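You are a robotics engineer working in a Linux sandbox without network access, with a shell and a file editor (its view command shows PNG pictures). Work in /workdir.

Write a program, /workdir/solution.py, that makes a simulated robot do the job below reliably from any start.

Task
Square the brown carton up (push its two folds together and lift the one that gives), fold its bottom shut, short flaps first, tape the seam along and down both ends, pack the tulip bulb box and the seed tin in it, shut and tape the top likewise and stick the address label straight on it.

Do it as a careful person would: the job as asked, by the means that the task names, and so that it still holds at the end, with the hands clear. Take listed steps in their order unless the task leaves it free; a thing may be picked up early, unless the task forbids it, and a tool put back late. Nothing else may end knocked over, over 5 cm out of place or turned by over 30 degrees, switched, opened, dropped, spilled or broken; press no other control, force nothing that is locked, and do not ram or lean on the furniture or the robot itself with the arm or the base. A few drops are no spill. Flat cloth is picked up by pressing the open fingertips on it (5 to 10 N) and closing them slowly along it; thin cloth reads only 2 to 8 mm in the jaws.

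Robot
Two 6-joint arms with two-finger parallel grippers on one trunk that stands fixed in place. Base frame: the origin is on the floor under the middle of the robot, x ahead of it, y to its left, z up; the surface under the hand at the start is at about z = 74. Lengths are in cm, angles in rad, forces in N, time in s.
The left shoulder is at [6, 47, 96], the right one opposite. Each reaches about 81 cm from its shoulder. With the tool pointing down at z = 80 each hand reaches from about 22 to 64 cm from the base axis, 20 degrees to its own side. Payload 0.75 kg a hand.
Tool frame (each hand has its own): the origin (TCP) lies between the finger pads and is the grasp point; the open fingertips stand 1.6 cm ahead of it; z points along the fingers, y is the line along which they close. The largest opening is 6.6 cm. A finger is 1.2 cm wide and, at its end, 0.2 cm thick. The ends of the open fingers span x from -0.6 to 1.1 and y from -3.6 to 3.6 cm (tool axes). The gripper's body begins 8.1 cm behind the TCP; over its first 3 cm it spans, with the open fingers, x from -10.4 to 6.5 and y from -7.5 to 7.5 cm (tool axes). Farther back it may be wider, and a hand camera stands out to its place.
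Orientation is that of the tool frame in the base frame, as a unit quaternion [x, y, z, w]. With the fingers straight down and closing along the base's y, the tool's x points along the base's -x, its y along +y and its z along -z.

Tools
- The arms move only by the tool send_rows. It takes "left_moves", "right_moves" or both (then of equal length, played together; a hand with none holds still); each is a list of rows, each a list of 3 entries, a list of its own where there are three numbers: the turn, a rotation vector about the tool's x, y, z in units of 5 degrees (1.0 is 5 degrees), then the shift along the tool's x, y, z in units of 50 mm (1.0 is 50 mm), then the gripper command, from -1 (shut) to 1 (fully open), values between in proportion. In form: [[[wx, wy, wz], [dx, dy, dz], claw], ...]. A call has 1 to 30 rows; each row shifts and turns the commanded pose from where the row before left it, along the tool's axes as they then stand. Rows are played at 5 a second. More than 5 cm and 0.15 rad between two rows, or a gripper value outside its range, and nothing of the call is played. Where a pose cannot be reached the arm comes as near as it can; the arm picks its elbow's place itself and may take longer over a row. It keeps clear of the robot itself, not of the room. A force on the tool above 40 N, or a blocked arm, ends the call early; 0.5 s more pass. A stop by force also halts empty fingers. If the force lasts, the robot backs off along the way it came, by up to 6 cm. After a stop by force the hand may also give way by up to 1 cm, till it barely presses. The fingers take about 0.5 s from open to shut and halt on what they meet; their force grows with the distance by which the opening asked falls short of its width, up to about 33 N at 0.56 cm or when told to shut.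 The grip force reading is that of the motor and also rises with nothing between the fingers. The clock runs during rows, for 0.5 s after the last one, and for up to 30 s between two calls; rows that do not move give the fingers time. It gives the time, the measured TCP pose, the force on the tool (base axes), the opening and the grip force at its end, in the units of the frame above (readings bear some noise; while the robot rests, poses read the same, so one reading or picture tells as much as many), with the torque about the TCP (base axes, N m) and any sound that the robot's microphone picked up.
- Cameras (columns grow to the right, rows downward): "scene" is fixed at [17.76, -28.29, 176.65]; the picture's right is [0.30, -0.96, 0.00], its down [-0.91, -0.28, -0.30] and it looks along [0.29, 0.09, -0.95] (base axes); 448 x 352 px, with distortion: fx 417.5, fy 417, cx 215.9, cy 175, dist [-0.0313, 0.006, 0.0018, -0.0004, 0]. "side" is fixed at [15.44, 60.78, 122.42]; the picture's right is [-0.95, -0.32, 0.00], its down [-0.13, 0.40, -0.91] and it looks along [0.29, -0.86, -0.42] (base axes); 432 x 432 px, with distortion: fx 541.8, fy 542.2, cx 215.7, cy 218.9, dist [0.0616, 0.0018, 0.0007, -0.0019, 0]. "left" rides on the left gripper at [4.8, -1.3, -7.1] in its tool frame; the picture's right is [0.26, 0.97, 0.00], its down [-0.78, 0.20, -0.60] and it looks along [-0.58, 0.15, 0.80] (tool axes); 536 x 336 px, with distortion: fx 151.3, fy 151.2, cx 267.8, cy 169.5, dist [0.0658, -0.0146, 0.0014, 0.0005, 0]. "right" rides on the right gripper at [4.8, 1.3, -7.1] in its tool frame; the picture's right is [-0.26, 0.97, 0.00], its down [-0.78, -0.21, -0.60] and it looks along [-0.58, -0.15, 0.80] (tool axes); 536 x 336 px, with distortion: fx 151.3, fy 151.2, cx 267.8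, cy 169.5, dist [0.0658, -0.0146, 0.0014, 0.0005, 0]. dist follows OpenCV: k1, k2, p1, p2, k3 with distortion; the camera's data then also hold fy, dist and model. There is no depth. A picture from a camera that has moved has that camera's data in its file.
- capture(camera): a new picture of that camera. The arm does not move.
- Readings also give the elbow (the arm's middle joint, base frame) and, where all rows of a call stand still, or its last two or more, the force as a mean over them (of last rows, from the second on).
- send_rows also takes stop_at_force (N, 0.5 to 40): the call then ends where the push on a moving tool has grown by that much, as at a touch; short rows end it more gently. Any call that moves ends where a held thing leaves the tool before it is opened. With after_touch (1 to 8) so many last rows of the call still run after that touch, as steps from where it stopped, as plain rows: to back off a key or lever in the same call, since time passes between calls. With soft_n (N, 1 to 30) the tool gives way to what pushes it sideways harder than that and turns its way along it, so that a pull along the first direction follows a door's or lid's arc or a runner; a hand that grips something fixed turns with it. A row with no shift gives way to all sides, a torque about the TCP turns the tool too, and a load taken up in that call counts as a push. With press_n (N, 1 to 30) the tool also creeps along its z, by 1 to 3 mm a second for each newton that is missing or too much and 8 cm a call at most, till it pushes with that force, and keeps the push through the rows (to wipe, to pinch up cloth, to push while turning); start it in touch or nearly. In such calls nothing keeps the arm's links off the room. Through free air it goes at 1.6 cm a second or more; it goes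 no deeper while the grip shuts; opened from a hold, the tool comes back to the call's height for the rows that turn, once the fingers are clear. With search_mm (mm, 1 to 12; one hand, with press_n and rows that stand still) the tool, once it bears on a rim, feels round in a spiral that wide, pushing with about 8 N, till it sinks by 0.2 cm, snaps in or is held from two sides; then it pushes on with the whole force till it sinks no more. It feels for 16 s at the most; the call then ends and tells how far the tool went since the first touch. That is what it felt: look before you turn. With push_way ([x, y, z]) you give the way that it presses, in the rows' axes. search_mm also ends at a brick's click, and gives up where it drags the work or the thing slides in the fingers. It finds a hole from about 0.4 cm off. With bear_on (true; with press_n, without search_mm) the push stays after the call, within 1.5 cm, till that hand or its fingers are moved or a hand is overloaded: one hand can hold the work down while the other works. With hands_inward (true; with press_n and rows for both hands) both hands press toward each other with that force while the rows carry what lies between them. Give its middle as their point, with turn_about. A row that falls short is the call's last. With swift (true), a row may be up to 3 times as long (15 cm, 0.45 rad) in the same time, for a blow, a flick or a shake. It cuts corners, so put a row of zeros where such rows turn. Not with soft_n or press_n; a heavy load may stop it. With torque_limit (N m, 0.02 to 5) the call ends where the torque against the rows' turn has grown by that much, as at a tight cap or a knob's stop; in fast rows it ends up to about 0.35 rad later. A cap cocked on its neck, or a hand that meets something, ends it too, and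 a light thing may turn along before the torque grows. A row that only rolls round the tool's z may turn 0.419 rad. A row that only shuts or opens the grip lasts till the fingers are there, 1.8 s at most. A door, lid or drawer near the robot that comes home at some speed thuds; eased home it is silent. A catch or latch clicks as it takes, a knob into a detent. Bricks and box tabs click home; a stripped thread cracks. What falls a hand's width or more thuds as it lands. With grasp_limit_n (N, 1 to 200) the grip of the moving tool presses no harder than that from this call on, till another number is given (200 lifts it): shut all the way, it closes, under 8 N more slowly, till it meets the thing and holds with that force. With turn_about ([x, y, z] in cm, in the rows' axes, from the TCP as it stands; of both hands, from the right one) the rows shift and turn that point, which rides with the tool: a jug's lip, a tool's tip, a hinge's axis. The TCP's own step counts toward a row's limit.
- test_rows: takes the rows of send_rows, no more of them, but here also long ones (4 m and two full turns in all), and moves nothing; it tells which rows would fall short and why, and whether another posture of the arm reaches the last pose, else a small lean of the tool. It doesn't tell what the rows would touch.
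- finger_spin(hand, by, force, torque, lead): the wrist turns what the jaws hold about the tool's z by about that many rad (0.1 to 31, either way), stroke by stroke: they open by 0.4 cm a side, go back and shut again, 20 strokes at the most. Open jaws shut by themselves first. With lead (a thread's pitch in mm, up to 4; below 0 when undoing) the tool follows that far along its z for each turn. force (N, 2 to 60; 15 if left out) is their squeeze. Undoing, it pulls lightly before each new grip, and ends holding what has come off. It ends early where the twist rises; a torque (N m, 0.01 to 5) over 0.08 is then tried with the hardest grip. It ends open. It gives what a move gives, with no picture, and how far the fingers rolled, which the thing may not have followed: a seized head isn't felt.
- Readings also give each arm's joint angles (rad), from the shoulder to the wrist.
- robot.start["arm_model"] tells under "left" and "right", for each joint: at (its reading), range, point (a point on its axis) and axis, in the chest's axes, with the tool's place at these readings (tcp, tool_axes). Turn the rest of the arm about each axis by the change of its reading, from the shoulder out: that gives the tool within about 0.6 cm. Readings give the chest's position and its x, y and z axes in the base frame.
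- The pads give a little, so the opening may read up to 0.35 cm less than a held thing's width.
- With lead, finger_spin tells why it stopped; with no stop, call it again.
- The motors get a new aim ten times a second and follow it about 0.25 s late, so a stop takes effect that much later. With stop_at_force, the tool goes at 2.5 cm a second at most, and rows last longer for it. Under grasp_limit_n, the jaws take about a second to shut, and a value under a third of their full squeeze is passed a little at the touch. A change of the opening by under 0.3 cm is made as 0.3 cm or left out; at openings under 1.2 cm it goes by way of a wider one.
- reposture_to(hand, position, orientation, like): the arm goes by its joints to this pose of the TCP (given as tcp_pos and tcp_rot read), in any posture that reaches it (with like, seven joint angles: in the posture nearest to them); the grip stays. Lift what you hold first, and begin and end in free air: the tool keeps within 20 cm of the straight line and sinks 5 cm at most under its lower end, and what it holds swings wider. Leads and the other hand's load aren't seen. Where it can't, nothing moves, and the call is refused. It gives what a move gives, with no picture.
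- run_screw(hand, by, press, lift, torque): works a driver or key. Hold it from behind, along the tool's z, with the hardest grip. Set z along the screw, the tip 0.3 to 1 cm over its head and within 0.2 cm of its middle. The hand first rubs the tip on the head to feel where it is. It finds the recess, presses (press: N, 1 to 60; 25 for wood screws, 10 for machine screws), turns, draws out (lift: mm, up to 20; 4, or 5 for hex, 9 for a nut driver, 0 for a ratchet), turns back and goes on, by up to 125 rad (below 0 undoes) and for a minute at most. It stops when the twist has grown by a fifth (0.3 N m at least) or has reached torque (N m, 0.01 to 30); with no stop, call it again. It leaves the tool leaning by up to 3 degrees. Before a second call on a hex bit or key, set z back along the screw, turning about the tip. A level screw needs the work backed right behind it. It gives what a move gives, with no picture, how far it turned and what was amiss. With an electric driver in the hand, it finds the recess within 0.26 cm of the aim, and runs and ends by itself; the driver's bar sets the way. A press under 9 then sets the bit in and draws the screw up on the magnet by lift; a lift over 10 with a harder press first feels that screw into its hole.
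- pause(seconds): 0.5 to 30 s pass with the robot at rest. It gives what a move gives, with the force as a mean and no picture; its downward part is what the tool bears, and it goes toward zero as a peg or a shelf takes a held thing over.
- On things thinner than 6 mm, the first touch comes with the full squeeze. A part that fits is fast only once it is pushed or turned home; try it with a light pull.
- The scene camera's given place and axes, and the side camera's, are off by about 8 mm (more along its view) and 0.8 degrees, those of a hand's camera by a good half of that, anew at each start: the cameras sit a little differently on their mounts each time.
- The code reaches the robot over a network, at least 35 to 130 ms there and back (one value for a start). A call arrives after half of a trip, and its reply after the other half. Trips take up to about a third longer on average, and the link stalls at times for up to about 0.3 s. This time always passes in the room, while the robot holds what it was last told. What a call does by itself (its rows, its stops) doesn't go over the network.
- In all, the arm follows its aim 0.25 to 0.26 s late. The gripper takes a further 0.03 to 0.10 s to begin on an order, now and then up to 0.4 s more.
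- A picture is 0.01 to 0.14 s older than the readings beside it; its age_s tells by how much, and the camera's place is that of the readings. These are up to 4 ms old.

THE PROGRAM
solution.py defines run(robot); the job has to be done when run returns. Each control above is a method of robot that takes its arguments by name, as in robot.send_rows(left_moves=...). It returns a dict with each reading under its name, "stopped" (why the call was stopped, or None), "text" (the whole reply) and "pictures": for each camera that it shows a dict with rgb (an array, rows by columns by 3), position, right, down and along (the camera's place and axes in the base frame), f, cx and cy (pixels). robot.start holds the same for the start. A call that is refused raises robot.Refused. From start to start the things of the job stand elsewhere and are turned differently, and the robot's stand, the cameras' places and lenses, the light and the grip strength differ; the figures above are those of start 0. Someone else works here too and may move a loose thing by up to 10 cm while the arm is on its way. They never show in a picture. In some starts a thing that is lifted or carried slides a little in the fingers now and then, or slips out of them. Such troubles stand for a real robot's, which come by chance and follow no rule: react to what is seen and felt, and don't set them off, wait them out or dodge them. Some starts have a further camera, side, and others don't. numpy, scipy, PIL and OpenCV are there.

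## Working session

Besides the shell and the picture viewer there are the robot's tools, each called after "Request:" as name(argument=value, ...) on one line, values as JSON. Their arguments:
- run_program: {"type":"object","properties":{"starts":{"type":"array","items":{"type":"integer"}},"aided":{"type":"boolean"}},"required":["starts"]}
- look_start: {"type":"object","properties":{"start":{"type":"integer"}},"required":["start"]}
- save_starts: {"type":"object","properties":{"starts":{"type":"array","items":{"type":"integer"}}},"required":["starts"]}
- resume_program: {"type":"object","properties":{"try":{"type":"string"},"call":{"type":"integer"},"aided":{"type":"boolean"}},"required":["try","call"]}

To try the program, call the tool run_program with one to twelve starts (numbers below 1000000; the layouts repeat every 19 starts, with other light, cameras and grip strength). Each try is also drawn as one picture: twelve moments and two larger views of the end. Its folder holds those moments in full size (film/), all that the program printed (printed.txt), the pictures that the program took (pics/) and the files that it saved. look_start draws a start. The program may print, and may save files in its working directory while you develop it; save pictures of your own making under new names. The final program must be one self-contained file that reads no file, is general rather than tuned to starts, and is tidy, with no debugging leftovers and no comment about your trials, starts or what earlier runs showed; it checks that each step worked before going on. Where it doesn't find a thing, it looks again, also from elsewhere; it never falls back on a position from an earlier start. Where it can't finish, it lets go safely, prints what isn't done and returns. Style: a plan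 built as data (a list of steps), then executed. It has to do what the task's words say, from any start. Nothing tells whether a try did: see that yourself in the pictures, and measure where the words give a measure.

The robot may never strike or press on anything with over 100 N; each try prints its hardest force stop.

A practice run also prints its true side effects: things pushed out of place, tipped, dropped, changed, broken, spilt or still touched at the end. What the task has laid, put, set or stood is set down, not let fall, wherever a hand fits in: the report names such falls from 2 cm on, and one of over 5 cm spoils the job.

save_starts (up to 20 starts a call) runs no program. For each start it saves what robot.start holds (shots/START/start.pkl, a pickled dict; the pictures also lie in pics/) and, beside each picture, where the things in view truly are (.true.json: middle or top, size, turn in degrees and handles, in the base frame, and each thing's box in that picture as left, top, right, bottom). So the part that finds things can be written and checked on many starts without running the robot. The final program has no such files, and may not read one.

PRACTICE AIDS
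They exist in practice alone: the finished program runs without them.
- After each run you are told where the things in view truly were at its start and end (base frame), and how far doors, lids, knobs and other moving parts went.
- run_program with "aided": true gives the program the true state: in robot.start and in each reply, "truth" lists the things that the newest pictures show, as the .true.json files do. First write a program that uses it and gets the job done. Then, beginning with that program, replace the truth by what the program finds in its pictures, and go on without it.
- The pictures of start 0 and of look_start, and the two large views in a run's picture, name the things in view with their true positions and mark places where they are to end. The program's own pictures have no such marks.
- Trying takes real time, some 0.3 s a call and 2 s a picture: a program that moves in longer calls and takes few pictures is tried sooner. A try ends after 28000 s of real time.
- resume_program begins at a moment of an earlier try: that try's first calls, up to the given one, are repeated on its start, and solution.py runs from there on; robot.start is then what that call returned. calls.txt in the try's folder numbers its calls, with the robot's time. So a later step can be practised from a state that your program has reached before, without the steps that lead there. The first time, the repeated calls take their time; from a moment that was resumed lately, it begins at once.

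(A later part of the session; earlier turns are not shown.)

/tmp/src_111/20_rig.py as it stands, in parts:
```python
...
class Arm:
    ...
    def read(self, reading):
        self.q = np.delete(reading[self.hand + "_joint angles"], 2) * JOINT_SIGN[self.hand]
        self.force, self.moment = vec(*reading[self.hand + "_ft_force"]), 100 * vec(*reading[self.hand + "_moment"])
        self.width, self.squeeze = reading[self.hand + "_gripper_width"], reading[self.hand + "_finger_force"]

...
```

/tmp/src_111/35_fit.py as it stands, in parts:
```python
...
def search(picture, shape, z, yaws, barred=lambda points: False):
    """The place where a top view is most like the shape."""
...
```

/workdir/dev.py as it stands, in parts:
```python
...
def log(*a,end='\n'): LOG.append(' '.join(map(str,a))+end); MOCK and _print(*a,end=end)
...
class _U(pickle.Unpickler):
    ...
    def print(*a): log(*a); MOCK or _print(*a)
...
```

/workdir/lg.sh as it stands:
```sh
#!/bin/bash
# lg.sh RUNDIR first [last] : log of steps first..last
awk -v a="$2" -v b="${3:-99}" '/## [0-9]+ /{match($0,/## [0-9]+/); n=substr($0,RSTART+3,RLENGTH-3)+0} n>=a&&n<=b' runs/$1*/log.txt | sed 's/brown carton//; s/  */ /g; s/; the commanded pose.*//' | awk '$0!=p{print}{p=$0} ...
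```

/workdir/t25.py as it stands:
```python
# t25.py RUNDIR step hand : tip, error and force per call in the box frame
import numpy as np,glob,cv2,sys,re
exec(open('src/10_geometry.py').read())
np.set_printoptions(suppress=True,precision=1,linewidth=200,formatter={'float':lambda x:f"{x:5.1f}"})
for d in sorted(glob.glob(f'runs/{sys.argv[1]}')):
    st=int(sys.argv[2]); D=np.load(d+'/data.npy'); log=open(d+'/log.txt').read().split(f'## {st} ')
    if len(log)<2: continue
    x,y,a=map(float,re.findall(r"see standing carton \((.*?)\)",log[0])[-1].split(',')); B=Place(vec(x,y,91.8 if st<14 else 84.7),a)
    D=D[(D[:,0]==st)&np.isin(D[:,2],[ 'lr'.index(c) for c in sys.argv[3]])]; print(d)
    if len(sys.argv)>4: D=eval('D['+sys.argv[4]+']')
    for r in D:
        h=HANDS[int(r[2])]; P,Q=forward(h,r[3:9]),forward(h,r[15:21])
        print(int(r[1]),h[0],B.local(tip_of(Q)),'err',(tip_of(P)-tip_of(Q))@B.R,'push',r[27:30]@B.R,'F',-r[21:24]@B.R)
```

```bash
cd /workdir && W=330 ./lg.sh 115_start62 25 26 | head -14; echo; W=170 ./lg.sh 115_start59 19 22 | head -90
```

```text
## 25 peel the label off the feeder
 see label (59.3,3.7,24) m=0.94 #722 err [0.2 0.1] -1
 label [-0.8 3.5 5.9] -2 30 [87.5, 93.1]
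 az [-20 12]
 floor 46.3
== 26 call 739 t 1114
## 26 stick the label on
Trouble with 'stick the label on': the left hand cannot reach [ 47. -14. 86.]
 REFUSED 748 reposture_to left [ 0.76 0.67 0. 1.14 -1.59 -0.68 2.86] [ 0.35 -0.97 0. 2.25 -0. 1.55 0.35] it found no way there; nothing moved
 REFUSED 749 reposture_to left [ 0.76 0.67 0. 1.14 -1.59 -0.68 2.86] [ 0.35 -0.97 0. 2.25 -0. 1.55 0.35] it found no way there; nothing moved
 REFUSED 750 reposture_to left [ 0.76 0.67 0. 1.14 -1.59 -0.68 2.86] [ 0.35 -0.97 0. 2.25 -0. 1.55 0.35] it found no way there; nothing moved
Trouble with letting go: the left arm cannot change its posture
 REFUSED 755 reposture_to left [ 0.69 0.47 0. 1.31 -1.59 -0.75 2.83] [ 0.35 -0.97 0. 2.25 -0. 1.55 0.35] it found no way there; nothing moved
 REFUSED 756 reposture_to left [ 0.69 0.47 0. 1.31 -1.59 -0.75 2.83] [ 0.35 -0.97 0. 2.25 -0. 1.55 0.35] it found no way there; nothing moved

## 19 fold the top's far long flap
 see standing carton (33.2,-13.2,-74) [-0.6 -0. 1.4 53. 53. 0. 0. ] m=0.88 #500 | wall [-0.4 7.2 -5.2] -0.2
 l tip [29.1 1.3 86.4] err [ 0.23 -0.11 0.33] [-0.1 -0.5 0.5] F [ 3. -5. -3.] w 0.0
 r tip [ 30.6 -13.9 82.4] err [-0.09 -0.09 -0.22] [-0.4 -0. 0.2] F [-0. -0. 6.] w 4.6
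 backB=90 frontB=90 leftB=90 leftT=92 leftW=88 rightB=90 rightT=91 c=[ 32.7 -13.2 79.2] yaw=-74 ez=0.00 a=[0. 0. 1.]
 l tip [37.2 -7.9 84.2] err [ 0.01 -0.28 0.09] [-0.2 1.6 0.5] F [ 2. -1. 9.] w 6.61
 r tip [ 32.8 -21.6 96.4] err [-0.1 0.09 0.22] [ 0.2 -0.1 0.1] F [-1. 0. -3.] w 1.6
 backB=90 frontB=90 frontT=90 leftB=90 leftT=90 leftW=88 rightB=90 rightT=90 c=[ 32.5 -13.3 79.2] yaw=-74 ez=0.00 a=[0. 0. 1.]
== 20 call 537 t 822
## 20 fold the top's near long flap
 l tip [37.2 -7.9 84.2] err [-0.47 -0.61 0.1 ] [0.1 1.5 0.1] F [ 0. -2. 8.] w 6.61
 r tip [ 33.3 -13.2 84.8] err [ 0.34 -0.04 -0.03] [ 0.3 0.2 -1.3] F [-0. -1. 17.] w 6.54
 backB=90 backT=90 frontB=90 frontT=90 leftB=90 leftT=90 leftW=88 rightB=90 c=[ 32.5 -13.3 79.2] yaw=-74 ez=0.00 a=[0. 0. 1.]
 see standing carton (32.9,-13.2,-74) [-0.3 90. 90. 90. 90. 0. 0. ] m=0.77 #567 | backB=90 backT=81 frontB=90 frontT=78 leftB=90 leftT=89 leftW=88 rightB=90 rightT=89 c=[
== 21 call 567 t 860
## 21 take the tape gun again
 see standing carton (32.9,-13.2,-74) [-0.3 90. 90. 90. 90. 0. 0. ] m=0.76 #567 | backB=90 backT=81 frontB=90 frontT=78 leftB=90 leftT=89 leftW=88 rightB=90 rightT=89 c=[
 see tape gun (30.0,-55.1,-0) [0] m=0.82 #567
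 see held [36.1 0.3 0.4 0.2 1.5 -0.5] m=0.56 #577 true 36.9 [0. 0. 0.1] roller err [-0.1 0.3 0.4]
== 22 call 577 t 877
## 22 tape the top
 [-14. -0. -5.] [-13.9 -0.5 -6.4] [-9. 4. -3.] 2.17 true [-13.5 -1.2 -6.5] lean -1 Mz 9
 [-12.6 0.3 -5. ] [-12.9 0.3 -5.1] [-9. 4. -2.] 2.17 true [-12.6 -0.3 -5.2] lean -2 Mz 6
 [-9.9 0.1 -5. ] [-9.6 0.5 -5. ] [-8. 2. -5.] 2.32 true [-11.6 -0.1 -5.4] lean -5 Mz -45
 [-9.3 -0.1 -4.5] [-8.6 0.7 -4.4] [-10. 5. -3.] 2.32 true [-10.7 -0.1 -4.9] lean -4 Mz -40
 [-8.5 -0.5 -3.7] [-7.9 0.2 -3.7] [-11. 5. -4.] 2.32 true [-10. -0.5 -4.1] lean -4 Mz -38
 [-7.7 -0.6 -2.6] [-7.1 -0. -2.6] [-11. 4. -4.] 2.32 true [-9.3 -0.4 -3.1] lean -5 Mz -38
 [-6.9 -0.5 -1.2] [-6.3 -0.3 -1.3] [-4. -0. -7.] 2.32 true [-8.6 -0.8 -1.8] lean -5 Mz -42
 [-11.3 -0.4 -0.3] [-10.6 0.3 0. ] [ 6. -4. -7.] 2.17 true [-10.5 -0.1 -0.3] lean -2 Mz 9
 [-14. -0.6 -1. ] [-14.2 -0.2 -0.6] [ 8. -4. -8.] 2.17 true [-14.2 -0.5 -1. ] lean -3 Mz 5
 [-14. -2.3 -5. ] [-14.2 -2. -5.1] [-9. 4. -3.] 2.17 true [-14.1 -2.3 -5.5] lean -3 Mz 7
 [-12.6 -2.2 -5. ] [-12.9 -2.1 -5. ] [-8. 4. -4.] 2.17 true [-12.9 -2.6 -5.3] lean -3 Mz 1
 [-9.9 -2. -5. ] [-8.6 -1.3 -4.7] [-10. 4. -4.] 2.17 true [-8.5 -1.6 -5.1] lean 2 Mz -22
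 [-9.1 -2.3 -4.5] [-7.8 -1.7 -4.3] [-10. 4. -3.] 2.2 true [-8.3 -2.1 -4.6] lean 1 Mz -31
 [-8.3 -2.3 -3.7] [-7.6 -1.9 -3.4] [-10. 4. -3.] 2.2 true [-8.5 -2.2 -3.9] lean -1 Mz -36
 [-7.5 -2.3 -2.6] [-7. -2. -2.5] [-8. 2. -4.] 2.24 true [-8.5 -2.1 -3.1] lean -3 Mz -38
 [-6.7 -2.2 -1.2] [-6.3 -2.2 -1.1] [-5. 0. -8.] 2.28 true [-8.4 -2. -1.7] lean -5 Mz -43
 [-11.3 -2. -0.3] [-10.5 -1.5 0.2] [ 6. -3. -7.] 2.17 true [-10.3 -1. -0.3] lean -2 Mz 10
 [-14. -2.1 -1. ] [-14. -1.9 -0.4] [ 7. -3. -7.] 2.17 true [-14. -1.6 -0.9] lean -3 Mz 11
 [-14. 1.5 -5. ] [-14.1 1.7 -4.5] [ 0. 0. -1.] 2.17 true [-14. 2. -5.1] lean -3 Mz 6
 [-12.6 1.6 -5. ] [-12.6 1.6 -5.3] [-9. 4. -3.] 2.17 true [-12.6 2.1 -5.9] lean -3 Mz 3
 [-9.9 1.7 -5. ] [-8.3 2.3 -5.3] [-9. 5. -3.] 2.17 true [-8.6 2.7 -5.7] lean 2 Mz -26
 [-9.1 1.4 -4.5] [-7.7 1.8 -4.7] [-11. 5. -3.] 2.2 true [-8.6 2.2 -5.5] lean -0 Mz -30
 [-8.3 1.4 -3.7] [-7.3 1.7 -4. ] [-10. 4. -3.] 2.2 true [-8.6 2.1 -4.7] lean -1 Mz -32
 [-7.5 1.5 -2.6] [-6.7 1.7 -2.8] [-8. 2. -4.] 2.24 true [-8.6 2.3 -3.8] lean -3 Mz -35
 [-6.7 1.5 -1.2] [-5.1 2. -1.4] [-2. 1. -8.] 2.28 true [-7.3 2.9 -2.4] lean -3 Mz -17
 [-11.3 1.4 -0.3] [-9.2 2.2 -0.3] [10. -5. -8.] 2.2 true [-8.3 2.8 -1. ] lean 2 Mz 25
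 [-14. 1.2 -1. ] [-13.9 1.2 -0.9] [ 7. -4. -7.] 2.2 true [-12.9 1.4 -1.6] lean -0 Mz 7
Trouble with 'tape the top': the tape did not stick to the left end
 gun [45.5, -56.9, 100.7] 13.0 69 [76.6, 107.3]
 r tip [ 46.1 -56.9 100.9] err [-0.06 0.01 0.09] [ 0.3 -0.3 0. ] F [-3. 1. -5.] w 2.17
 gun [30.7, -55.6, 76.8] 1.0 1 [73.8, 80.1]
 r tip [ 31. -55.6 75.9] err [ 0.18 -0.12 0.27] [ 0.3 -0.4 -0.5] F [-5. 2. 8.] w 2.17
## 20 fold the top's near long flap
 see standing carton (34.2,-17.8,-77) [-0.5 90. 90. 90. 90. 0. 0. ] m=0.78 #651 | backB=90 backT=81 frontB=90 frontT=76 leftB=90 leftT=89 leftW=88 rightB=90 rightT=89 c=[
## 21 take the tape gun again
 see standing carton (34.2,-17.8,-77) [-0.5 90. 90. 90. 90. 0. 0. ] m=0.78 #651 | backB=90 backT=81 frontB=90 frontT=76 leftB=90 leftT=89 leftW=88 rightB=90 rightT=89 c=[
 see tape gun (31.3,-55.1,-1) [0] m=0.79 #651
 see held [36.3 0.6 0.3 0.2 1.6 -0.1] m=0.52 #661 true 37.4 [ 0.2 -0.1 0.2] roller err [-0. 0.4 0.5]
## 22 tape the top
 [-14. -0. -5.] [-13.7 0.1 -5.9] [-8. 3. -3.] 2.17 true [-13.4 -0.5 -5.5] lean -1 Mz 8
 [-12.6 -0. -5. ] [-12.9 -0.2 -4.9] [-7. 4. -2.] 2.17 true [-12.4 -0.8 -4.3] lean -1 Mz 3
 [-9.9 0.1 -5. ] [-9.7 0.1 -4.9] [-10. 4. -4.] 2.32 true [-11.9 -0.2 -4.7] lean -4 Mz -53
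 [-9.4 0. -4.5] [-9.2 0.1 -4.5] [-12. 4. -5.] 2.32 true [-11.5 -0.5 -4.4] lean -5 Mz -51
 [-8.8 -0. -3.7] [-9.2 -0.6 -3.9] [-10. 3. -7.] 2.32 true [-11.2 -1.2 -3.7] lean -5 Mz -59
 [-8.5 0.3 -2.6] [-8.4 0.2 -2.3] [-4. 0. -8.] 2.32 true [-10.6 -0.4 -2.1] lean -4 Mz -46
RIP [-7.7 0.2 -1.2] [-7.9 0.2 -0.9] [-5. 1. -8.] 2.32 true [-10.2 -0.4 -0.8] lean -5 Mz -44
 [-11.3 0.1 -0.3] [-10.6 0.5 0.1] [ 5. -2. -6.] 2.17 true [-10.2 -0.3 0.4] lean -1 Mz 7
Trouble with 'tape the top': the tape did not stick to the left end
SNAP [ 683 ['stopped in row 1 (right hand): the held thing left the tool
Trouble with letting go: stopped in row 1 (right hand): the held thing left the tool
## 20 fold the top's near long flap
 see standing carton (34.6,-19.6,-77) [-0.7 90. 90. 90. 90. 0. 0. ] m=0.79 #689 | backB=90 backT=74 frontB=90 frontT=73 leftB=90 leftT=89 leftW=88 rightB=90 rightT=89 c=[
## 21 take the tape gun again
 see standing carton (34.6,-19.5,-77) [-0.6 90. 90. 90. 90. 0. 0. ] m=0.79 #689 | backB=90 backT=74 frontB=90 frontT=73 leftB=90 leftT=89 leftW=88 rightB=90 rightT=89 c=[
 see tape gun (34.4,-57.8,22) [180] m=0.49 #689
 see tape gun (34.0,-57.2,20) [180] m=0.57 #693
 [ 700 ['stopped in row 14 (right hand): the held thing left the tool
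Trouble with 'take the tape gun again': stopped in row 14 (right hand): the held thing left the tool
## 21 take the tape gun again
 see standing carton (34.6,-19.6,-77) [-0.7 90. 90. 90. 90. 0. 0. ] m=0.77 #705 | backB=90 backT=72 frontB=90 frontT=71 leftB=90 leftT=89 leftW=88 rightB=90 rightT=89 c=[
 see tape gun (37.0,-69.3,61) [0] m=0.82 #705
 see held [34.2 0.5 0.2 0.2 2. 0.1] m=0.45 #714 true 35.1 [-0.2 0. 0.3] roller err [0.2 0.6 0.7]
## 22 tape the top
 [-14. -0. -5.] [-13.9 -0.2 -5.4] [-7. 4. -3.] 2.17 true [-13.5 -0.7 -4.7] lean -1 Mz 4
 [-12.6 0.1 -5. ] [-13. 0.1 -4.8] [-8. 4. -4.] 2.17 true [-12.6 -0.2 -4. ] lean -2 Mz -3
 [-9.9 0.1 -5. ] [-11. 0.1 -4.4] [-13. 4. -3.] 2.36 true [-13.2 -0.5 -4. ] lean -6 Mz -79
 [-9.9 0. -4.5] [-10.6 -0.2 -4.1] [ -8. -0. -11.] 2.39 true [-13.1 -0.7 -3.8] lean -6 Mz -65
 [-9.8 0.2 -3.7] [-10.6 -0.2 -3.5] [ -8. 0. -11.] 2.36 true [-13. -0.7 -3.2] lean -6 Mz -57
 [-9.3 0.3 -2.6] [-10. 0.2 -2.4] [-9. 1. -8.] 2.43 true [-12.7 -0.4 -2.1] lean -7 Mz -67
```

```bash
cd /workdir && cat src/65_tape.py
```

```text
# ---------------------------------------------------------------- taping

def lifting_way(job, dip):
    """The way onto the gun's handle, up, round to where the gun points outward, and to the carton's right end."""
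    gun, home, hanging = job.gun, job.places["gun"], held_pose(*HELD)
    facing, outward = gun.yaw + job.gun_roll, azimuth(home.p - SHOULDER["right"])

    def way(lean, up, off, long_way):
        by = wrap(outward + off - facing)
        by -= long_way * np.copysign(360, by)
        lifting = [Pose(gun.at(1 + s, 0, 1 + z), aim(facing, pitch)) for s, z, pitch in ((0, 20, 90 - lean), (0, 0, 90 - lean), (2, 14, 85 - lean))]
        turning = [Pose(gun.moved(6).toward(home.moved(7), share).at(z=up), aim(facing + share * by, 70 - abs(lean) / 2))
                   for share in np.linspace(0, 1, 7)]
        return [*lifting, *turning, Pose(home.at(10, 0, 33), aim(outward + off, 15)),
                *[with_gun(hanging, job.box, *stage) for stage in ((22, 4, -15, -6), (18, 3, -10, -6))]]

    def clear(way):
        noses = [pose.p + far * (cos(job.gun_roll) * cos(dip) * np.cross(pose.R[:, 1], Z) - sin(dip) * Z)
                 for pose, far in product(way[4:-3], (14, NOSE))]
        return min(job.clearance(hand_points(way[:3]), gun) + 1, job.clearance(vec(*noses), gun) - 3)

    return best_way(job.rig.right, (way(*how) for how in product((0, 25, -25), (31, 26), (45, 60, 30), (0, 1))), clear=clear)


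def topple_gun(job):
    """Ease a gun that stands on edge over, to the side with more room."""
    def room(side):
        points = gun.world(sheet((-5, NOSE), (3 * side, 14 * side), 0))
        return min(job.clearance(points, gun), job.inland(points).min() + 3)

    rig, gun = job.rig, job.gun
    side = max((1, -1), key=room)
    path = best_way(rig.right, ([gun.tool(12.4, side * t, z, az, pitch) for t, z in ((-6, 16), (-6, 6), (5, 6), (5, 16))]
                                for az, pitch in product((0, 180), (90, 70))))
    rig.right.grip = -1
    rig.fly(right=path)
    rig.move(right=path[1:], step=1.2)
    rig.park("right")


def take_gun(job):
    """Pinch the handle from above, lift it so that the gun swings down in the pinch, and show it to the cameras."""
    if job.gun_roll == 90:
        topple_gun(job)
        job.find_gun()
        expect(job.gun_roll != 90, "the tape gun stands on edge")
    rig, path = job.rig, lifting_way(job, 52)
    rig.right.grip = 1
    rig.fly(right=path)
    rig.move(right=shifted(path[1], 3 * Z))
    rig.settle("right")
    rig.move(right=path[1], step=1)
    rig.jaws(rows=5, limit=200, right=-1)
    expect(1.8 < rig.right.width < 2.8, "the fingers missed the tape gun's handle")
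    rig.move(right=path[2:-3], step=2.5, push={"right": GUN_WEIGHT * Z})
    rig.right.push = 0 * Z
    job.hold_gun(held_pose(*HELD))
    dip = deg(np.arccos(min(PAD_GRIP * rig.right.squeeze / (GUN_WEIGHT * GUN_CENTRE[0]), 0.75)))
    pitch = dip - HELD[0]
    for _ in range(3):
        rig.move(right=[Pose(path[-3].p, aim(azimuth(path[-3].R[:, 2]), pitch)), *path[-2:]], step=2.5, hold=2)
        job.find_gun_in_hand()
        pitch -= 0.5 * (HELD[0] - job.slant)
        if job.slant > HELD[0] - 3:
            break
        rig.move(right=path[-2], step=2.5)


def gun_over(box, s, z, lean, t=0):
    """The gun's pose with the roller's middle at a point over the seam; it leans back by lean."""
    R = box.R @ turn(Y, -lean) @ np.column_stack([-Z, -X, Y])
    return Pose(box.at(s, t, z) - R @ ROLLER, R)


def with_gun(held, box, *stage):
    gun = gun_over(box, *stage)
    R = gun.R @ held.R.T
    return Pose(gun.p - R @ held.p, R)


class Strip:
    """Lays one strip: up the left end, along the seam, down the right end. Each 2 cm that stick are heard to rip."""

    WALL, TOP = LONG + CARD / 2 + ROLLER_RADIUS, CARD / 2 + ROLLER_RADIUS
    APPROACH = (20, 6, -20, -6), (8, 6, -15, -8), (-12, 5, -8, -8), (-15.5, 3, -5, -6)

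    def __init__(self, job):
        self.job, self.rig, self.box = job, job.rig, job.box
        self.stage, self.width = (-15, -5, 0), job.rig.right.width
        self.line = self.side = 0.0  # where the seam has been felt to be, and how far the arm has to aim off it

    def hand(self, *stage):
        return with_gun(self.job.held, self.box, *stage)

    @property
    def roller(self):
        pose = self.rig.right.pose
        return self.box.local(pose.p + pose.R @ self.rig.right.lever)

    @property
    def lag(self):
        """How far the roller has given way, told by how far the handle has forced the jaws apart."""
        return np.interp(self.rig.right.width - self.width, (0.01, 0.04, 0.8), (0.6, 1.7, 7.5))

    def roll(self, s, z, lean, along=0, down=0, step=0.7, **options):
        """Move the roller, keeping it over the seam and pushing with these forces; give the number of rips."""
        stages = np.linspace(self.stage, (s, z, lean), int(abs(lean - self.stage[2]) / 6) + 2)[1:]
        self.stage, self.rig.heard = stages[-1], ""
        self.rig.move(right=[self.hand(*stage, self.line + self.side) for stage in stages], step=step,
                      push={"right": self.box.way(along, 0, -down)}, **options)
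        self.side = np.clip(self.side + 0.5 * (self.line - self.roller[1]), -1.2, 1.2)
        self.job.trace("roller")
        return self.rig.heard.count("rip")

    def stick(self, stage, onward, off, along=0, down=0):
        """Roll on to a stage; where nothing rips, roll a little onward, then lift off and feel for the seam to either side."""
        if self.roll(*stage, along, down):
            return
        stage, middle = vec(*stage) + (*onward, 0), self.line
        for by in (-1.9, 1.9, -3.6, 3.6, None):
            if self.roll(*stage, 1.3 * along, 1.3 * down, hold=1):
                return
            expect(by and "snap" not in self.rig.heard, "the tape does not stick")
            if self.roll(*stage + (*off, 0)):
                self.roll(*stage, along, down)
                return
            self.line = middle + by
            self.roll(*stage + (*off, 0))

    def start(self):
        arm = self.rig.right
        self.rig.move(step=2.5, right=[self.hand(*stage) for stage in (*self.APPROACH, (-15.5, -2, 0, -2), self.stage)])
        for self.line in (0, -1.8, 1.8):
            self.roll(-14, -5, -2, step=1.5)
            self.rig.settle("right", within=0.2)
            self.roll(-self.WALL - 0.5, -5, -2)
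            bite, rips, free = 2.2, 0, arm.moment  # the gun gives way in the pinch
            for z in (-5, -4.5, -3.7, -2.6, -1.2):
                rips += self.roll(bite - self.WALL, z, 1, 5, hold=int(not rips))
                force = abs((arm.moment - free) @ arm.pose.R[:, 2]) / arm.lever[0]
                bite += np.clip(0.5 * (5 - force), 0, 0.8) * (not rips)
            rips += self.roll(0.8 - self.WALL, -0.3, -2, 2)
            if rips:
                break
            self.roll(-14, -1, -2)
        expect(rips > 1, "the tape did not stick to the left end")
        for s in (0.6 - self.WALL, -9):
            self.roll(s, self.TOP + 0.6, -4)

    def run_along(self):
        """The left hand makes way only once the tape has taken on both flaps."""
        force = 9
        self.roll(-9.4, self.TOP - 0.2, -4, 0, force, hold=1)
        expect(self.roller[2] > self.TOP - 1.2, "the roller is not on the carton")
        for s in np.linspace(-7.1, 6.7, 6):
            self.stick((s, self.TOP - 0.2, -6), (0.6, 0), (0, 1.2), 1, force)
            expect(self.lag < 3, "the roller has stuck")
            force = np.clip(force + 0.5 * (6 - self.rig.right.force[2]), 5, 16)
            if self.job.holding == across_seam:
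                self.job.holding = beside_seam
                shift_hold(self.rig, "left", [round_gun(self.box), beside_seam(self.box)], 20, grip=-1)
        self.roll(9.4, self.TOP - 0.2, -6, 1, force)
        self.roll(10, self.TOP + 0.3, -8)
        self.roll(self.WALL + 1.5, self.TOP + 1, -70, step=2.5)

    def finish(self):
        z = self.lag - 1.3
        self.roll(self.WALL + 1.7, z, -90, step=2)
        self.stick((self.WALL, z, -90), (-0.4, -0.5), (1.8, 0), -6)
        for z in np.arange(self.stage[1] - 0.6, -6, -0.6):
            ripped = self.roll(self.stage[0], z, -90, -7)
            if self.roller[2] - self.lag < (-3.1 if ripped else -5):
                break
        for lean in (-50, -40, -32, -24, -16):
            self.roll(self.WALL, -4.3, lean, -4, step=2)
            if "snap" in self.rig.heard:
                break
        self.rig.move(right=self.hand(self.WALL + 6, -3, lean), step=1.5, push={"right": 0 * Z})
        expect("snap" in self.rig.heard, "the blade did not cut the tape")

    def withdraw(self):
        """Take the gun off the carton from wherever it is."""
        stages = [stage for stage in self.APPROACH[::-1] if stage[0] > min(self.roller[0], 20) - 7]
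        self.rig.move(right=[self.hand(*stage) for stage in stages], step=2, push={"right": 0 * Z})


def return_gun(job):
    """Stand the gun on its nose and lower the handle till it lies as it lay."""
    rig, gun = job.rig, job.places["gun"]
    reach = (NOSE - job.held.R[:, 0] @ (PINCH * Z - job.held.p)) * X

    def hand(dip, pitch, az, up=0):
        pinch = gun.at(NOSE) + (up + 0.8 * sin(dip)) * Z - aim(gun.yaw + az, dip - 90) @ reach
        R = aim(gun.yaw + az, pitch)
        return Pose(pinch - PINCH * R[:, 2], R)

    def way(pitch, az):
        return [*[hand(66, 66 - job.slant, az, up) for up in (8, 2)],
                *[hand(dip, np.interp(dip, (0, 66), (pitch, 66 - job.slant)), np.interp(dip, (0, 30), (0.3 * az, az)))
                  for dip in range(66, -1, -11)]]

    Strip(job).withdraw()
    path = best_way(rig.right, (way(pitch, az) for az in (0, 15, 30) for pitch in (70, 52, 90)), onward=True)
    rig.move(right=path[:2], step=2.5)
    rig.settle("right", within=0.3)
    job.trace("gun")
    rig.right.bear()
    rig.move(right=path[2:], step=1.5)
    job.trace("gun")
    rig.jaws(rows=4, right=0.6)
    job.held = None
    rig.move(right=shifted(rig.right.target, 14 * Z))
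    rig.park("right")
```

```bash
cd /workdir && W=170 ./lg.sh 115_start59 22 22 | tail -32 | head -24; cat src/60_close.py
```

```text
Trouble with 'tape the top': the tape did not stick to the left end
 gun [45.5, -56.9, 100.7] 13.0 69 [76.6, 107.3]
 r tip [ 46.1 -56.9 100.9] err [-0.06 0.01 0.09] [ 0.3 -0.3 0. ] F [-3. 1. -5.] w 2.17
 gun [30.7, -55.6, 76.8] 1.0 1 [73.8, 80.1]
 r tip [ 31. -55.6 75.9] err [ 0.18 -0.12 0.27] [ 0.3 -0.4 -0.5] F [-5. 2. 8.] w 2.17
## 22 tape the top
 [-14. -0. -5.] [-13.7 0.1 -5.9] [-8. 3. -3.] 2.17 true [-13.4 -0.5 -5.5] lean -1 Mz 8
 [-12.6 -0. -5. ] [-12.9 -0.2 -4.9] [-7. 4. -2.] 2.17 true [-12.4 -0.8 -4.3] lean -1 Mz 3
 [-9.9 0.1 -5. ] [-9.7 0.1 -4.9] [-10. 4. -4.] 2.32 true [-11.9 -0.2 -4.7] lean -4 Mz -53
 [-9.4 0. -4.5] [-9.2 0.1 -4.5] [-12. 4. -5.] 2.32 true [-11.5 -0.5 -4.4] lean -5 Mz -51
 [-8.8 -0. -3.7] [-9.2 -0.6 -3.9] [-10. 3. -7.] 2.32 true [-11.2 -1.2 -3.7] lean -5 Mz -59
 [-8.5 0.3 -2.6] [-8.4 0.2 -2.3] [-4. 0. -8.] 2.32 true [-10.6 -0.4 -2.1] lean -4 Mz -46
RIP [-7.7 0.2 -1.2] [-7.9 0.2 -0.9] [-5. 1. -8.] 2.32 true [-10.2 -0.4 -0.8] lean -5 Mz -44
 [-11.3 0.1 -0.3] [-10.6 0.5 0.1] [ 5. -2. -6.] 2.17 true [-10.2 -0.3 0.4] lean -1 Mz 7
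Trouble with 'tape the top': the tape did not stick to the left end
SNAP [ 683 ['stopped in row 1 (right hand): the held thing left the tool
Trouble with letting go: stopped in row 1 (right hand): the held thing left the tool
## 22 tape the top
 [-14. -0. -5.] [-13.9 -0.2 -5.4] [-7. 4. -3.] 2.17 true [-13.5 -0.7 -4.7] lean -1 Mz 4
 [-12.6 0.1 -5. ] [-13. 0.1 -4.8] [-8. 4. -4.] 2.17 true [-12.6 -0.2 -4. ] lean -2 Mz -3
 [-9.9 0.1 -5. ] [-11. 0.1 -4.4] [-13. 4. -3.] 2.36 true [-13.2 -0.5 -4. ] lean -6 Mz -79
 [-9.9 0. -4.5] [-10.6 -0.2 -4.1] [ -8. -0. -11.] 2.39 true [-13.1 -0.7 -3.8] lean -6 Mz -65
 [-9.8 0.2 -3.7] [-10.6 -0.2 -3.5] [ -8. 0. -11.] 2.36 true [-13. -0.7 -3.2] lean -6 Mz -57
 [-9.3 0.3 -2.6] [-10. 0.2 -2.4] [-9. 1. -8.] 2.43 true [-12.7 -0.4 -2.1] lean -7 Mz -67


# ---------------------------------------------------------------- folding an end shut

def beside_flap(angle, radius, off):
    """How far inward and up from its crease a point lies that is off the outside of a bent flap."""
    return radius * sin(angle) - off * cos(angle), radius * cos(angle) + off * sin(angle)


def at_short_flap(box, side, angle, az, pitch, off=0.4, up=0):
    inward, z = beside_flap(angle, np.interp(angle, (30, 75, 135, 160), (6.3, 4.0, 3.5, 3.3)), off)
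    return box.tool(side * (LONG - inward), 0, z - 0.4 + up, 90 + 90 * side + az, pitch, 90 * side)


def at_far_flap(box, angle, off=0.5, back=0):
    inward, z = beside_flap(angle, np.interp(angle, (30, 90), (6.2, 5.5)), off)
    flat = np.interp(angle, (30, 85), (0, 1))  # at first, the finger's shank keeps off the flap's corner
    pose = box.tool(-5.2 - back, WIDE - inward, z, 14 * flat - 41, 26, -13 * flat)
    return shifted(pose, 3.4 * pose.R[:, 1])


def across_seam(box):
    return box.tool(6.6, -1, 0.4, -35, 28)


def round_gun(box):
    return box.tool(5.5, 9.5, 0.4, -18, 28)


def beside_seam(box):
    return box.tool(1, 5.7, 0.4, -42, 28)


def crease_short_flaps(job):
    """Fold both short flaps in at once, so that the pushes cancel; the spread fingertips keep the walls square."""
    rig, box = job.rig, job.box

    def hand(side, angle, off=0.5, up=0):
        inward, z = beside_flap(angle, np.interp(angle, (60, 96), (6.2, 4.6)), off)
        return box.tool(side * (LONG - inward), 0, z - 0.4 + up, 90 + 90 * side, 60)

    def go(*stages, push=0, **options):
        rig.move(left=[hand(-1, *stage) for stage in stages], right=[hand(1, *stage) for stage in stages],
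                 push={"left": box.way(push), "right": box.way(-push)}, **options)

    rig.left.grip = rig.right.grip = 1
    rig.fly(**{name: [hand(side, 0, 3, 8), hand(side, 0, 2), hand(side, 96)] for name, side in zip(HANDS, (-1, 1))})
    go((0, 2))
    rig.settle(*HANDS)
    go((0, 0.8), step=1.3)
    go((16,), push=3, step=1)
    go((32,), (48,), push=2.5, step=1)
    job.trace("box")
    go((64,), (80,), (96,), step=1, hold=5)
    job.trace("box")
    go((60, 1), (40, 2.5, 2), (0, 4, 10), step=2)


def pin_short_flaps(job):
    """Overbend the right short flap, hold the left one, and wedge the right fingers between their tips."""
    rig, box = job.rig, job.box

    def left(angle, off=0.4, up=0):
        return at_short_flap(box, -1, angle, -25, np.interp(angle, (45, 100), (20, 25)), off, up)

    def right(angle, off=0.4, up=0):
        return at_short_flap(box, 1, angle, 0, np.interp(angle, (110, 150), (60, 78)), off, up)

    def wedge(z, roll=-90, s=0):
        return box.tool(s, -2.7, z, 180, 90, roll)

    def level():
        """The wedge with the flaps level: the narrower the jaws, the farther up the tapered fingers the flaps are."""
        return wedge(max(rig.right.width - 6.55, -2.45))

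    def spread(z):
        """Open the jaws between the flaps' tips till they stall; tell whether they did."""
        rig.jaws(right=grip_for(3.6))
        rig.move(right=wedge(z), step=1)
        rig.settle("right")
        for width in np.arange(3.92, 6.6, 0.32):
            before = rig.right.width
            rig.jaws(rows=1, right=grip_for(width))
            if rig.right.width - before < 0.17:
                break
        return rig.right.width < 5.9

    over = [wedge(9, 90, 5), wedge(9, 0, 5), wedge(9, -90, 5), wedge(5), wedge(2)]
    rig.left.grip = rig.right.grip = -1
    rig.fly(left=[left(45, 1, 8), left(100), at_far_flap(box, 0, 2.5, 12), at_far_flap(box, 90), across_seam(box), beside_seam(box)],
            right=[right(45, 1, 10), right(150), *over, wedge(-2)])
    rig.move(left=left(40, 1, 1), right=right(40, 1, 1))
    rig.settle(*HANDS, within=0.25)
    angles = range(60, 151, 15)
    rig.move(step=1, hold=15, push={"left": -7 * Z},
             left=[left(min(angle, 100)) for angle in angles], right=[right(angle) for angle in angles])
    rig.move(left=left(82), push={"left": -3 * Z})
    rig.move(right=[right(120), right(90, 1.5), right(70, 2, 1), *over], swing=0.14)
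    rig.settle("right")
    expect(spread(0) or spread(-0.9), "the fingers did not catch the short flaps")
    width = rig.right.width
    rig.jaws(rows=1, right=grip_for(width - 0.35))
    rig.jaws(rows=1, right=grip_for(width + 0.08))
    rig.move(right=level(), step=0.5, hold=1, push={"right": -4 * Z})
    for _ in range(3):
        above = rig.right.pose.p[2] - level().p[2]
        if above > 0.15:
            rig.move(right=shifted(rig.right.target, -min(above, 0.5) * Z), hold=1)
    rig.move(right=level())
    rig.move(left=[left(80, 1.2), shifted(left(80, 1.7), box.way(-8))], push={"left": 0 * Z})


def fold_far_flap(job):
    """One left finger folds the far long flap; the other then hooks the far wall."""
    rig, box = job.rig, job.box

    def lag():
        return box.R.T @ (rig.left.pose.p - rig.left.target.p)

    rig.move(left=[at_far_flap(box, 0, off, back) for off, back in ((2.5, 12), (2.5, 3), (2, 0))], grip={"left": 1})
    rig.settle("left")
    rig.move(left=at_far_flap(box, 0))
    job.flaps = STRAINED
    for angle in (20, 45, 70, 90):
        rig.move(left=at_far_flap(box, angle), step=0.7, push={"left": -9 * box.way(0, cos(angle), sin(angle))})
        if lag()[1] > 0.9:  # a short flap that stands too high is in the way
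            sink = np.clip(box.local(tip_of(rig.right.pose))[2] + 2.7, 0, 0.45)
            job.trace("az", angle, lag(), sink)
            rig.move(right=shifted(rig.right.target, -sink * Z), hold=4)
        if norm(lag()) > (2.8 if angle < 70 else 2) or lag()[2] < -1:
            rig.move(left=rig.left.pose, step=1, push={"left": 0 * Z})
            rig.move(left=shifted(rig.left.target, box.way(-4, 0, 8)), step=1.5)
            raise Trouble("the far flap did not fold")
    job.flaps = AJAR
    rig.press(left=-13 * Z)
    rig.jaws(rows=2, right=-0.5)
    rig.move(right=[shifted(rig.right.target, box.way(*by)) for by in ((0, 0, 2), (0, -0.5, 5), (8, 0, 14))],
             step=1.5, push={"right": 0 * Z})


def catch_far_flap(job):
    """Press the folded far flap down again."""
    rig, way = job.rig, [at_far_flap(job.box, angle) for angle in (20, 45, 70, 90)]
    rig.left.grip = 1
    rig.fly(left=[shifted(way[0], 6 * Z), *way, across_seam(job.box), beside_seam(job.box)])
    rig.move(left=way, step=1, push={"left": -5 * Z})
    rig.press(left=-13 * Z)


def fold_near_flap(job, force):
    rig, box = job.rig, job.box

    def right(angle, off=0.4):
        inward, z = beside_flap(angle, np.interp(angle, (10, 90), (6.5, 4.5)), off)
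        return box.tool(0, inward + 3.3 - WIDE, z, 180, 55)

    rig.right.grip = 1
    rig.fly(right=[shifted(right(0, 2), box.way(2, 0, 10)), right(0, 2), right(90)])
    rig.move(right=right(0, 2))
    rig.settle("right")
    rig.move(right=right(0))
    hook = rig.left.target
    for angle in (20, 45, 70, 90):
        rig.move(left=hook, right=right(angle), step=0.7,
                 push={"left": box.way(0, -1.2 * force * cos(angle), -13), "right": force * box.way(0, cos(angle), -sin(angle))})
    rig.press(right=-14 * Z)


def shift_hold(rig, hand, way, force, grip=1):
    """Lift a hand off the carton, take it over the poses of way, and press it down at the last."""
    rig.press(rows=1, **{hand: 0 * Z})
    rig.move(grip={hand: grip}, **{hand: [shifted(pose, 2.3 * Z) for pose in (rig.arms[hand].target, *way)]})
    rig.settle(hand, within=0.25)
    rig.move(step=1, **{hand: way[-1]})
    rig.press(rows=3, **{hand: -force * Z})


def hand_over_flaps(job):
    """Hand over hand, till the left fingers hold both flaps near the right end."""
    rig, box = job.rig, job.box
    shift_hold(rig, "left", [box.tool(-6, 0, 0.4, -25, 26)], 15)
    shift_hold(rig, "right", [box.tool(9.7, 0.6, 0.4, 180, 50)], 14)
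    shift_hold(rig, "left", [across_seam(box)], 20)
    rig.move(right=[shifted(rig.right.target, box.way(*by)) for by in ((0, 0, 2), (8, 0, 14))], push={"right": 0 * Z})
```

```bash
cd /workdir && W=150 ./lg.sh 115_start59 22 22 | tail -9 | head -5; cat > t47.py <<'E'
# left-wall start: per row true s, z, Mz change and rips
import glob,re,sys
for d in sorted(glob.glob(f'runs/{sys.argv[1]}')):
    try: L=open(d+'/log.txt').read().split('\n')
    except Exception: continue
    for i,l in enumerate(L):
        m=re.search(r'## (12|22) ',l)
        if not m: continue
        rows=[x for x in L[i+1:i+12] if 'true [' in x][:9]
        if len(rows)<8: continue
        g=lambda x:[float(v) for v in re.search(r'true \[(.*?)\]',x).group(1).split()]
        M=[int(x.split('Mz')[1]) for x in rows]
        print(d[5:].replace('start',''),m.group(1),f"t{g(rows[2])[1]:+.1f} z{g(rows[2])[2]:+.1f}",' '.join(f"{g(x)[0]+12.1:4.1f}/{M[1]-k:<2d}{'*'*x.count('RIP'):2s}" for x,k in list(zip(rows,M))[2:8]))
E
python3 t47.py '11[15]_*'
```

```text
 [-9.3 0.3 -2.6] [-10. 0.2 -2.4] [-9. 1. -8.] 2.43 true [-12.7 -0.4 -2.1] lean -7 Mz -67
RIP [-9.2 0.2 -1.2] [-9.2 0.5 -0.9] [-7. 0. -8.] 2.43 true [-11.9 -0. -0.7] lean -6 Mz -48
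 [-11.3 -0.1 -0.3] [-11. 0.2 0. ] [-2. -0. -7.] 2.24 true [-11.5 -0.9 0.4] lean -3 Mz -7
Trouble with 'tape the top': the tape did not stick to the left end
SNAP gun [45.0, -57.0, 101.6] 13.0 68 [77.6, 108.3]
111_20 12 t+0.4 z-4.9 -0.3/82*  -0.1/78   -0.2/66*  -0.1/70   -0.4/73*   0.2/13  
111_20 22 t-0.0 z-4.4 -0.2/87*  -0.4/72   -0.4/80*  -0.3/71   -0.2/74*   0.1/7   
111_43 12 t+0.5 z-4.9  0.2/78*   0.2/74    0.3/70*   0.3/75*   0.2/73    0.7/16  
111_43 22 t-0.5 z-4.6  0.2/61*   0.4/61    0.1/52*   0.2/57*   0.2/61    0.7/9   
111_45 12 t-0.5 z-5.3  0.2/105*   0.0/69   -0.1/69*  -0.1/73    0.1/75*   0.1/14  
111_45 22 t-0.5 z-4.7 -0.1/79*   0.0/62    0.0/62*  -0.1/66    0.0/58*   0.3/12  
111_47 12 t+0.8 z-5.0  0.1/80    0.1/74*   0.2/68*   0.2/70    0.2/68*  -0.1/15  
111_47 12 t+0.8 z-5.0  0.0/83*   0.1/78    0.1/66*   0.1/60    0.1/71*   0.2/7   
111_47 22 t-0.4 z-4.7  0.3/82*   0.2/69    0.3/66*   0.2/65    0.2/68*   0.4/13  
111_48 12 t+0.3 z-4.9  0.0/91*   0.1/77    0.2/78*   0.1/73    0.1/81*   0.7/12  
111_48 22 t-0.2 z-4.7  0.1/85*   0.2/74    0.0/76*   0.1/77    0.1/80*   0.6/9   
111_49 12 t-0.2 z-5.0  0.0/69*   0.1/64   -0.1/63*   0.0/59*   0.1/63   -0.1/9   
111_49 22 t-0.1 z-4.9  0.1/65*  -0.1/57    0.0/49*   0.0/53   -0.2/53*   0.1/4   
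111_53 12 t+0.2 z-4.5  0.3/72*   0.3/73    0.3/69*   0.3/80*   0.4/70    0.6/4   
111_53 22 t-0.3 z-4.4  0.2/67*   0.3/51*   0.4/54    0.5/54    0.3/53*   0.7/7   
111_54 12 t-0.1 z-5.0  0.4/68*   0.2/63    0.4/62*   0.3/67*   0.3/61    0.4/6   
111_54 22 t-0.4 z-4.6  0.3/80*   0.4/67*   0.4/59    0.3/61    0.5/58*   0.6/13  
115_32 12 t-0.5 z-4.7  0.3/78*   0.4/71    0.1/73*   0.1/71*   0.5/61*   0.6/9   
115_36 12 t-0.1 z-4.9  0.5/81*   0.5/73*   0.6/80    0.5/75*   0.6/76    0.7/15  
115_50 12 t+0.3 z-4.7  0.5/82*   0.6/72    0.5/73*   0.5/77    0.5/71*   0.9/13  
115_50 22 t+0.3 z-4.6  0.5/59*   0.7/61    0.6/49*   0.6/53    0.6/54*   1.0/5   
115_52 12 t-0.8 z-4.9 -0.1/74*  -0.2/75*   0.0/75   -0.2/77*  -0.1/73    0.5/17  
115_52 22 t-1.0 z-4.8  0.2/73*  -0.2/66    0.1/63*   0.0/61    0.1/56*   0.2/2   
115_58 12 t+0.2 z-4.8 -0.4/80*  -0.4/63   -0.3/61   -0.4/65   -0.4/67   -0.1/8   
115_58 12 t+0.8 z-4.7 -0.2/81   -0.4/67   -0.2/66   -0.3/73   -0.1/60    0.6/-5  
115_58 22 t-0.6 z-4.6 -0.3/76*  -0.6/59   -0.4/60   -0.4/62   -0.4/64*   0.0/6   
115_59 12 t+0.1 z-4.7  0.0/73*   0.2/66    0.1/65*   0.0/62    0.1/69    0.3/12  
115_59 22 t-0.1 z-5.4  0.5/51    1.4/46    2.1/44    2.8/44    3.5/48    1.6/-3  
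115_59 22 t-0.2 z-4.7  0.2/56    0.6/54    0.9/62    1.5/49    1.9/47*   1.9/-4  
115_59 22 t-0.5 z-4.0 -1.1/76   -1.0/62   -0.9/54   -0.6/64    0.2/45*   0.6/4   
115_60 12 t+0.7 z-4.7  0.3/79*   0.2/67    0.1/66*   0.3/68*   0.3/64    0.8/5   
115_60 22 t+0.3 z-5.5  0.2/79*   0.2/74    0.2/64*   0.2/64*   0.3/67*   0.3/12  
115_61 12 t-0.3 z-5.6  0.0/83   -0.2/85*   0.0/68   -0.1/67*  -0.1/73*  -0.2/18  
115_61 22 t+0.1 z-4.8 -0.1/86*   0.0/77   -0.2/85*  -0.1/77   -0.1/78*  -0.2/22  
115_62 12 t+0.3 z-4.7  0.5/68*   0.5/60    0.4/63*   0.4/65*   0.5/68    0.8/6   
115_62 22 t+0.2 z-5.3  0.4/65**  0.4/64*   0.5/65*   0.3/56    0.6/55*   0.4/8   
115_63 12 t+0.2 z-4.8 -0.3/88*  -0.5/76   -0.5/69*  -0.5/74*  -0.5/83   -0.4/12  
115_63 22 t-0.9 z-4.9 -0.3/85*  -0.4/73   -0.3/71*  -0.4/74   -0.4/76*  -0.5/15  
115_64 12 t+0.2 z-5.2 -0.3/72*  -0.2/61   -0.3/73   -0.3/63*  -0.2/60*  -0.1/13  
115_65 12 t+0.5 z-5.0 -0.1/80*  -0.1/78    0.1/69*   0.0/74    0.0/73*   0.2/15  
115_65 22 t-0.7 z-5.0  0.0/80*   0.1/74    0.2/63*   0.2/67    0.0/70*   0.2/17  
```

```bash
cd /workdir && python3 t25.py 115_start59 20 lr '8:34'; for d in runs/11[15]_*; do echo -n "${d:5} "; grep -A1 "## 21 \|## 11 " $d/log.txt | grep -o "back[BT]=[0-9]*\|front[BT]=[0-9]*" | tr '\n' ' ' | sed 's/back/b/g; s/front/f/g' | cut -c1-100; echo; done
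```

```text
runs/115_start59
545 l [ -4.4   3.1  -1.1] err [  0.3  -0.6   0.0] push [ -0.0  -5.1 -13.0] F [ -3.0  -3.8  -8.4]
545 r [ -0.2  -1.7   3.4] err [ -0.1   0.2   0.1] push [  0.0   4.2  -4.2] F [ -1.3   4.4  -6.3]
546 l [ -4.4   3.1  -1.1] err [  0.4  -0.6   0.1] push [ -0.0  -2.5 -13.0] F [ -2.3  -0.9  -6.9]
546 r [ -0.3  -0.9   1.3] err [ -0.0   0.2   0.0] push [  0.0   2.1  -5.6] F [ -1.1   4.5  -6.1]
547 l [ -4.4   3.1  -1.1] err [  0.4  -0.6   0.1] push [ -0.0  -0.0 -13.0] F [ -1.7   0.6  -8.1]
547 r [ -0.4  -1.0  -0.4] err [  0.1   0.3  -0.1] push [ -0.0   0.0  -6.0] F [  1.3  -3.9  -8.2]
548 r [ -0.4  -1.0  -0.4] err [  0.1   0.3  -0.0] push [  0.0   0.0 -14.0] F [ -1.1   0.6 -16.6]
550 l [ -4.4   3.1  -1.1] err [  0.4   0.1   0.1] push [  0.0   0.0   0.0] F [ -1.9  -0.4   0.2]
551 l [ -6.4  -2.2   2.0] err [  0.5  -0.0  -0.1] push [  0.0   0.0   0.0] F [ -6.5  -2.8   3.6]
552 l [ -6.4  -2.2   2.0] err [  0.1   0.2  -0.1] push [  0.0   0.0   0.0] F [ -6.4  -2.3   3.5]
553 l [ -6.3  -2.3  -0.2] err [  0.2   0.3   0.3] push [  0.0   0.0   0.0] F [  1.3   0.7  -3.1]
554 l [ -6.3  -2.3  -0.2] err [  0.2   0.2   0.3] push [  0.0   0.0 -15.0] F [  0.6  -0.8 -15.7]
555 r [ -0.4  -1.0  -0.4] err [  0.1   0.3  -0.0] push [  0.0   0.0   0.0] F [ -0.4   0.3  -5.8]
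556 r [  9.3  -0.6   1.9] err [ -0.2  -0.1   0.3] push [  0.0   0.0   0.0] F [  0.3  -3.7   1.4]
557 r [  9.3  -0.6   1.9] err [ -0.0   0.0  -0.2] push [  0.0   0.0   0.0] F [ -0.4   4.2  -0.7]
558 r [  9.2  -0.6  -0.4] err [  0.1   0.3   0.0] push [  0.0   0.0   0.0] F [ -1.6   2.1 -12.1]
559 r [  9.2  -0.6  -0.4] err [  0.1   0.2  -0.0] push [  0.0   0.0 -14.0] F [ -0.3   0.4 -20.4]
560 l [ -6.3  -2.3  -0.2] err [  0.2   0.2   0.3] push [  0.0   0.0   0.0] F [  2.0   0.5  -5.6]
561 l [  6.0  -2.5   1.0] err [  0.0   0.1   0.2] push [  0.0   0.0   0.0] F [ 10.2   4.0  -1.3]
562 l [  5.9  -2.5  -1.2] err [  0.4   0.2   2.2] push [  0.0   0.0   0.0] F [  3.2   1.3  -1.2]
563 l [  5.9  -2.5  -1.2] err [ -0.0   0.4   0.8] push [  0.0   0.0 -20.0] F [ -2.8  -1.2  -0.9]
564 r [ 17.6  -0.4  13.4] err [  0.0  -0.0  -0.1] push [  0.0   0.0   0.0] F [  0.4  -0.6   2.1]
565 r [ 17.4  -1.6  20.7] err [  0.2  -0.2   0.4] push [  0.0   0.0   0.0] F [  0.0  -0.3   2.5]
566 r [ 40.4 -27.2  21.3] err [ -0.3  -0.2   0.4] push [  0.0   0.0   0.0] F [ -2.5  -0.5  -2.5]
111_start20 bB=90 fB=90 bB=90 bT=90 fB=90 fT=90 

111_start32 
111_start36 
111_start43 bB=90 fB=90 fT=4 bB=90 bT=90 fB=90 fT=88 

111_start45 bB=90 fB=90 bB=90 bT=90 fB=90 fT=90 

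111_start47 bB=90 bT=3 fB=90 fT=4 bB=90 bT=3 fB=90 fT=4 bB=90 bT=4 fB=90 bB=90 bT=90 fB=90 fT=90 

111_start48 bB=90 fB=90 fT=3 bB=90 bT=90 fB=90 fT=90 

111_start49 bB=90 fB=89 fT=3 bB=90 bT=90 fB=90 fT=90 

111_start50 
111_start52 
111_start53 bB=90 fB=90 fT=5 bB=90 bT=90 fB=90 fT=90 

111_start54 bB=90 fB=90 fT=5 bB=90 bT=90 fB=90 fT=90 

115_start32 bB=90 fB=90 fT=3 

115_start36 bB=90 bT=4 fB=90 fT=5 bB=90 bT=4 fB=90 fT=4 

115_start50 bB=90 fB=90 fT=3 bB=90 bT=90 fB=90 fT=90 

115_start52 bB=90 fB=90 bB=90 bT=90 fB=90 fT=90 

115_start58 bB=90 fB=90 fT=4 bB=90 fB=90 bB=90 bT=90 fB=90 fT=90 

115_start59 bB=90 fB=90 fT=4 bB=90 bT=81 fB=90 fT=78 bB=90 bT=81 fB=90 fT=76 bB=90 bT=74 fB=90 fT=73 bB=90 bT=72

115_start60 bB=90 fB=90 fT=3 bB=90 bT=90 fB=90 fT=90 

115_start61 bB=90 fB=90 bB=90 bT=90 fB=90 fT=90 

115_start62 bB=90 fB=90 bB=90 bT=90 fB=90 fT=90 

115_start63 bB=90 fB=90 fT=3 bB=90 bT=90 fB=90 fT=90 

115_start64 bB=90 fB=89 fT=4 

115_start65 bB=90 fB=90 bB=90 bT=90 fB=90 fT=90 bB=90 bT=90 fB=90 fT=90 
```

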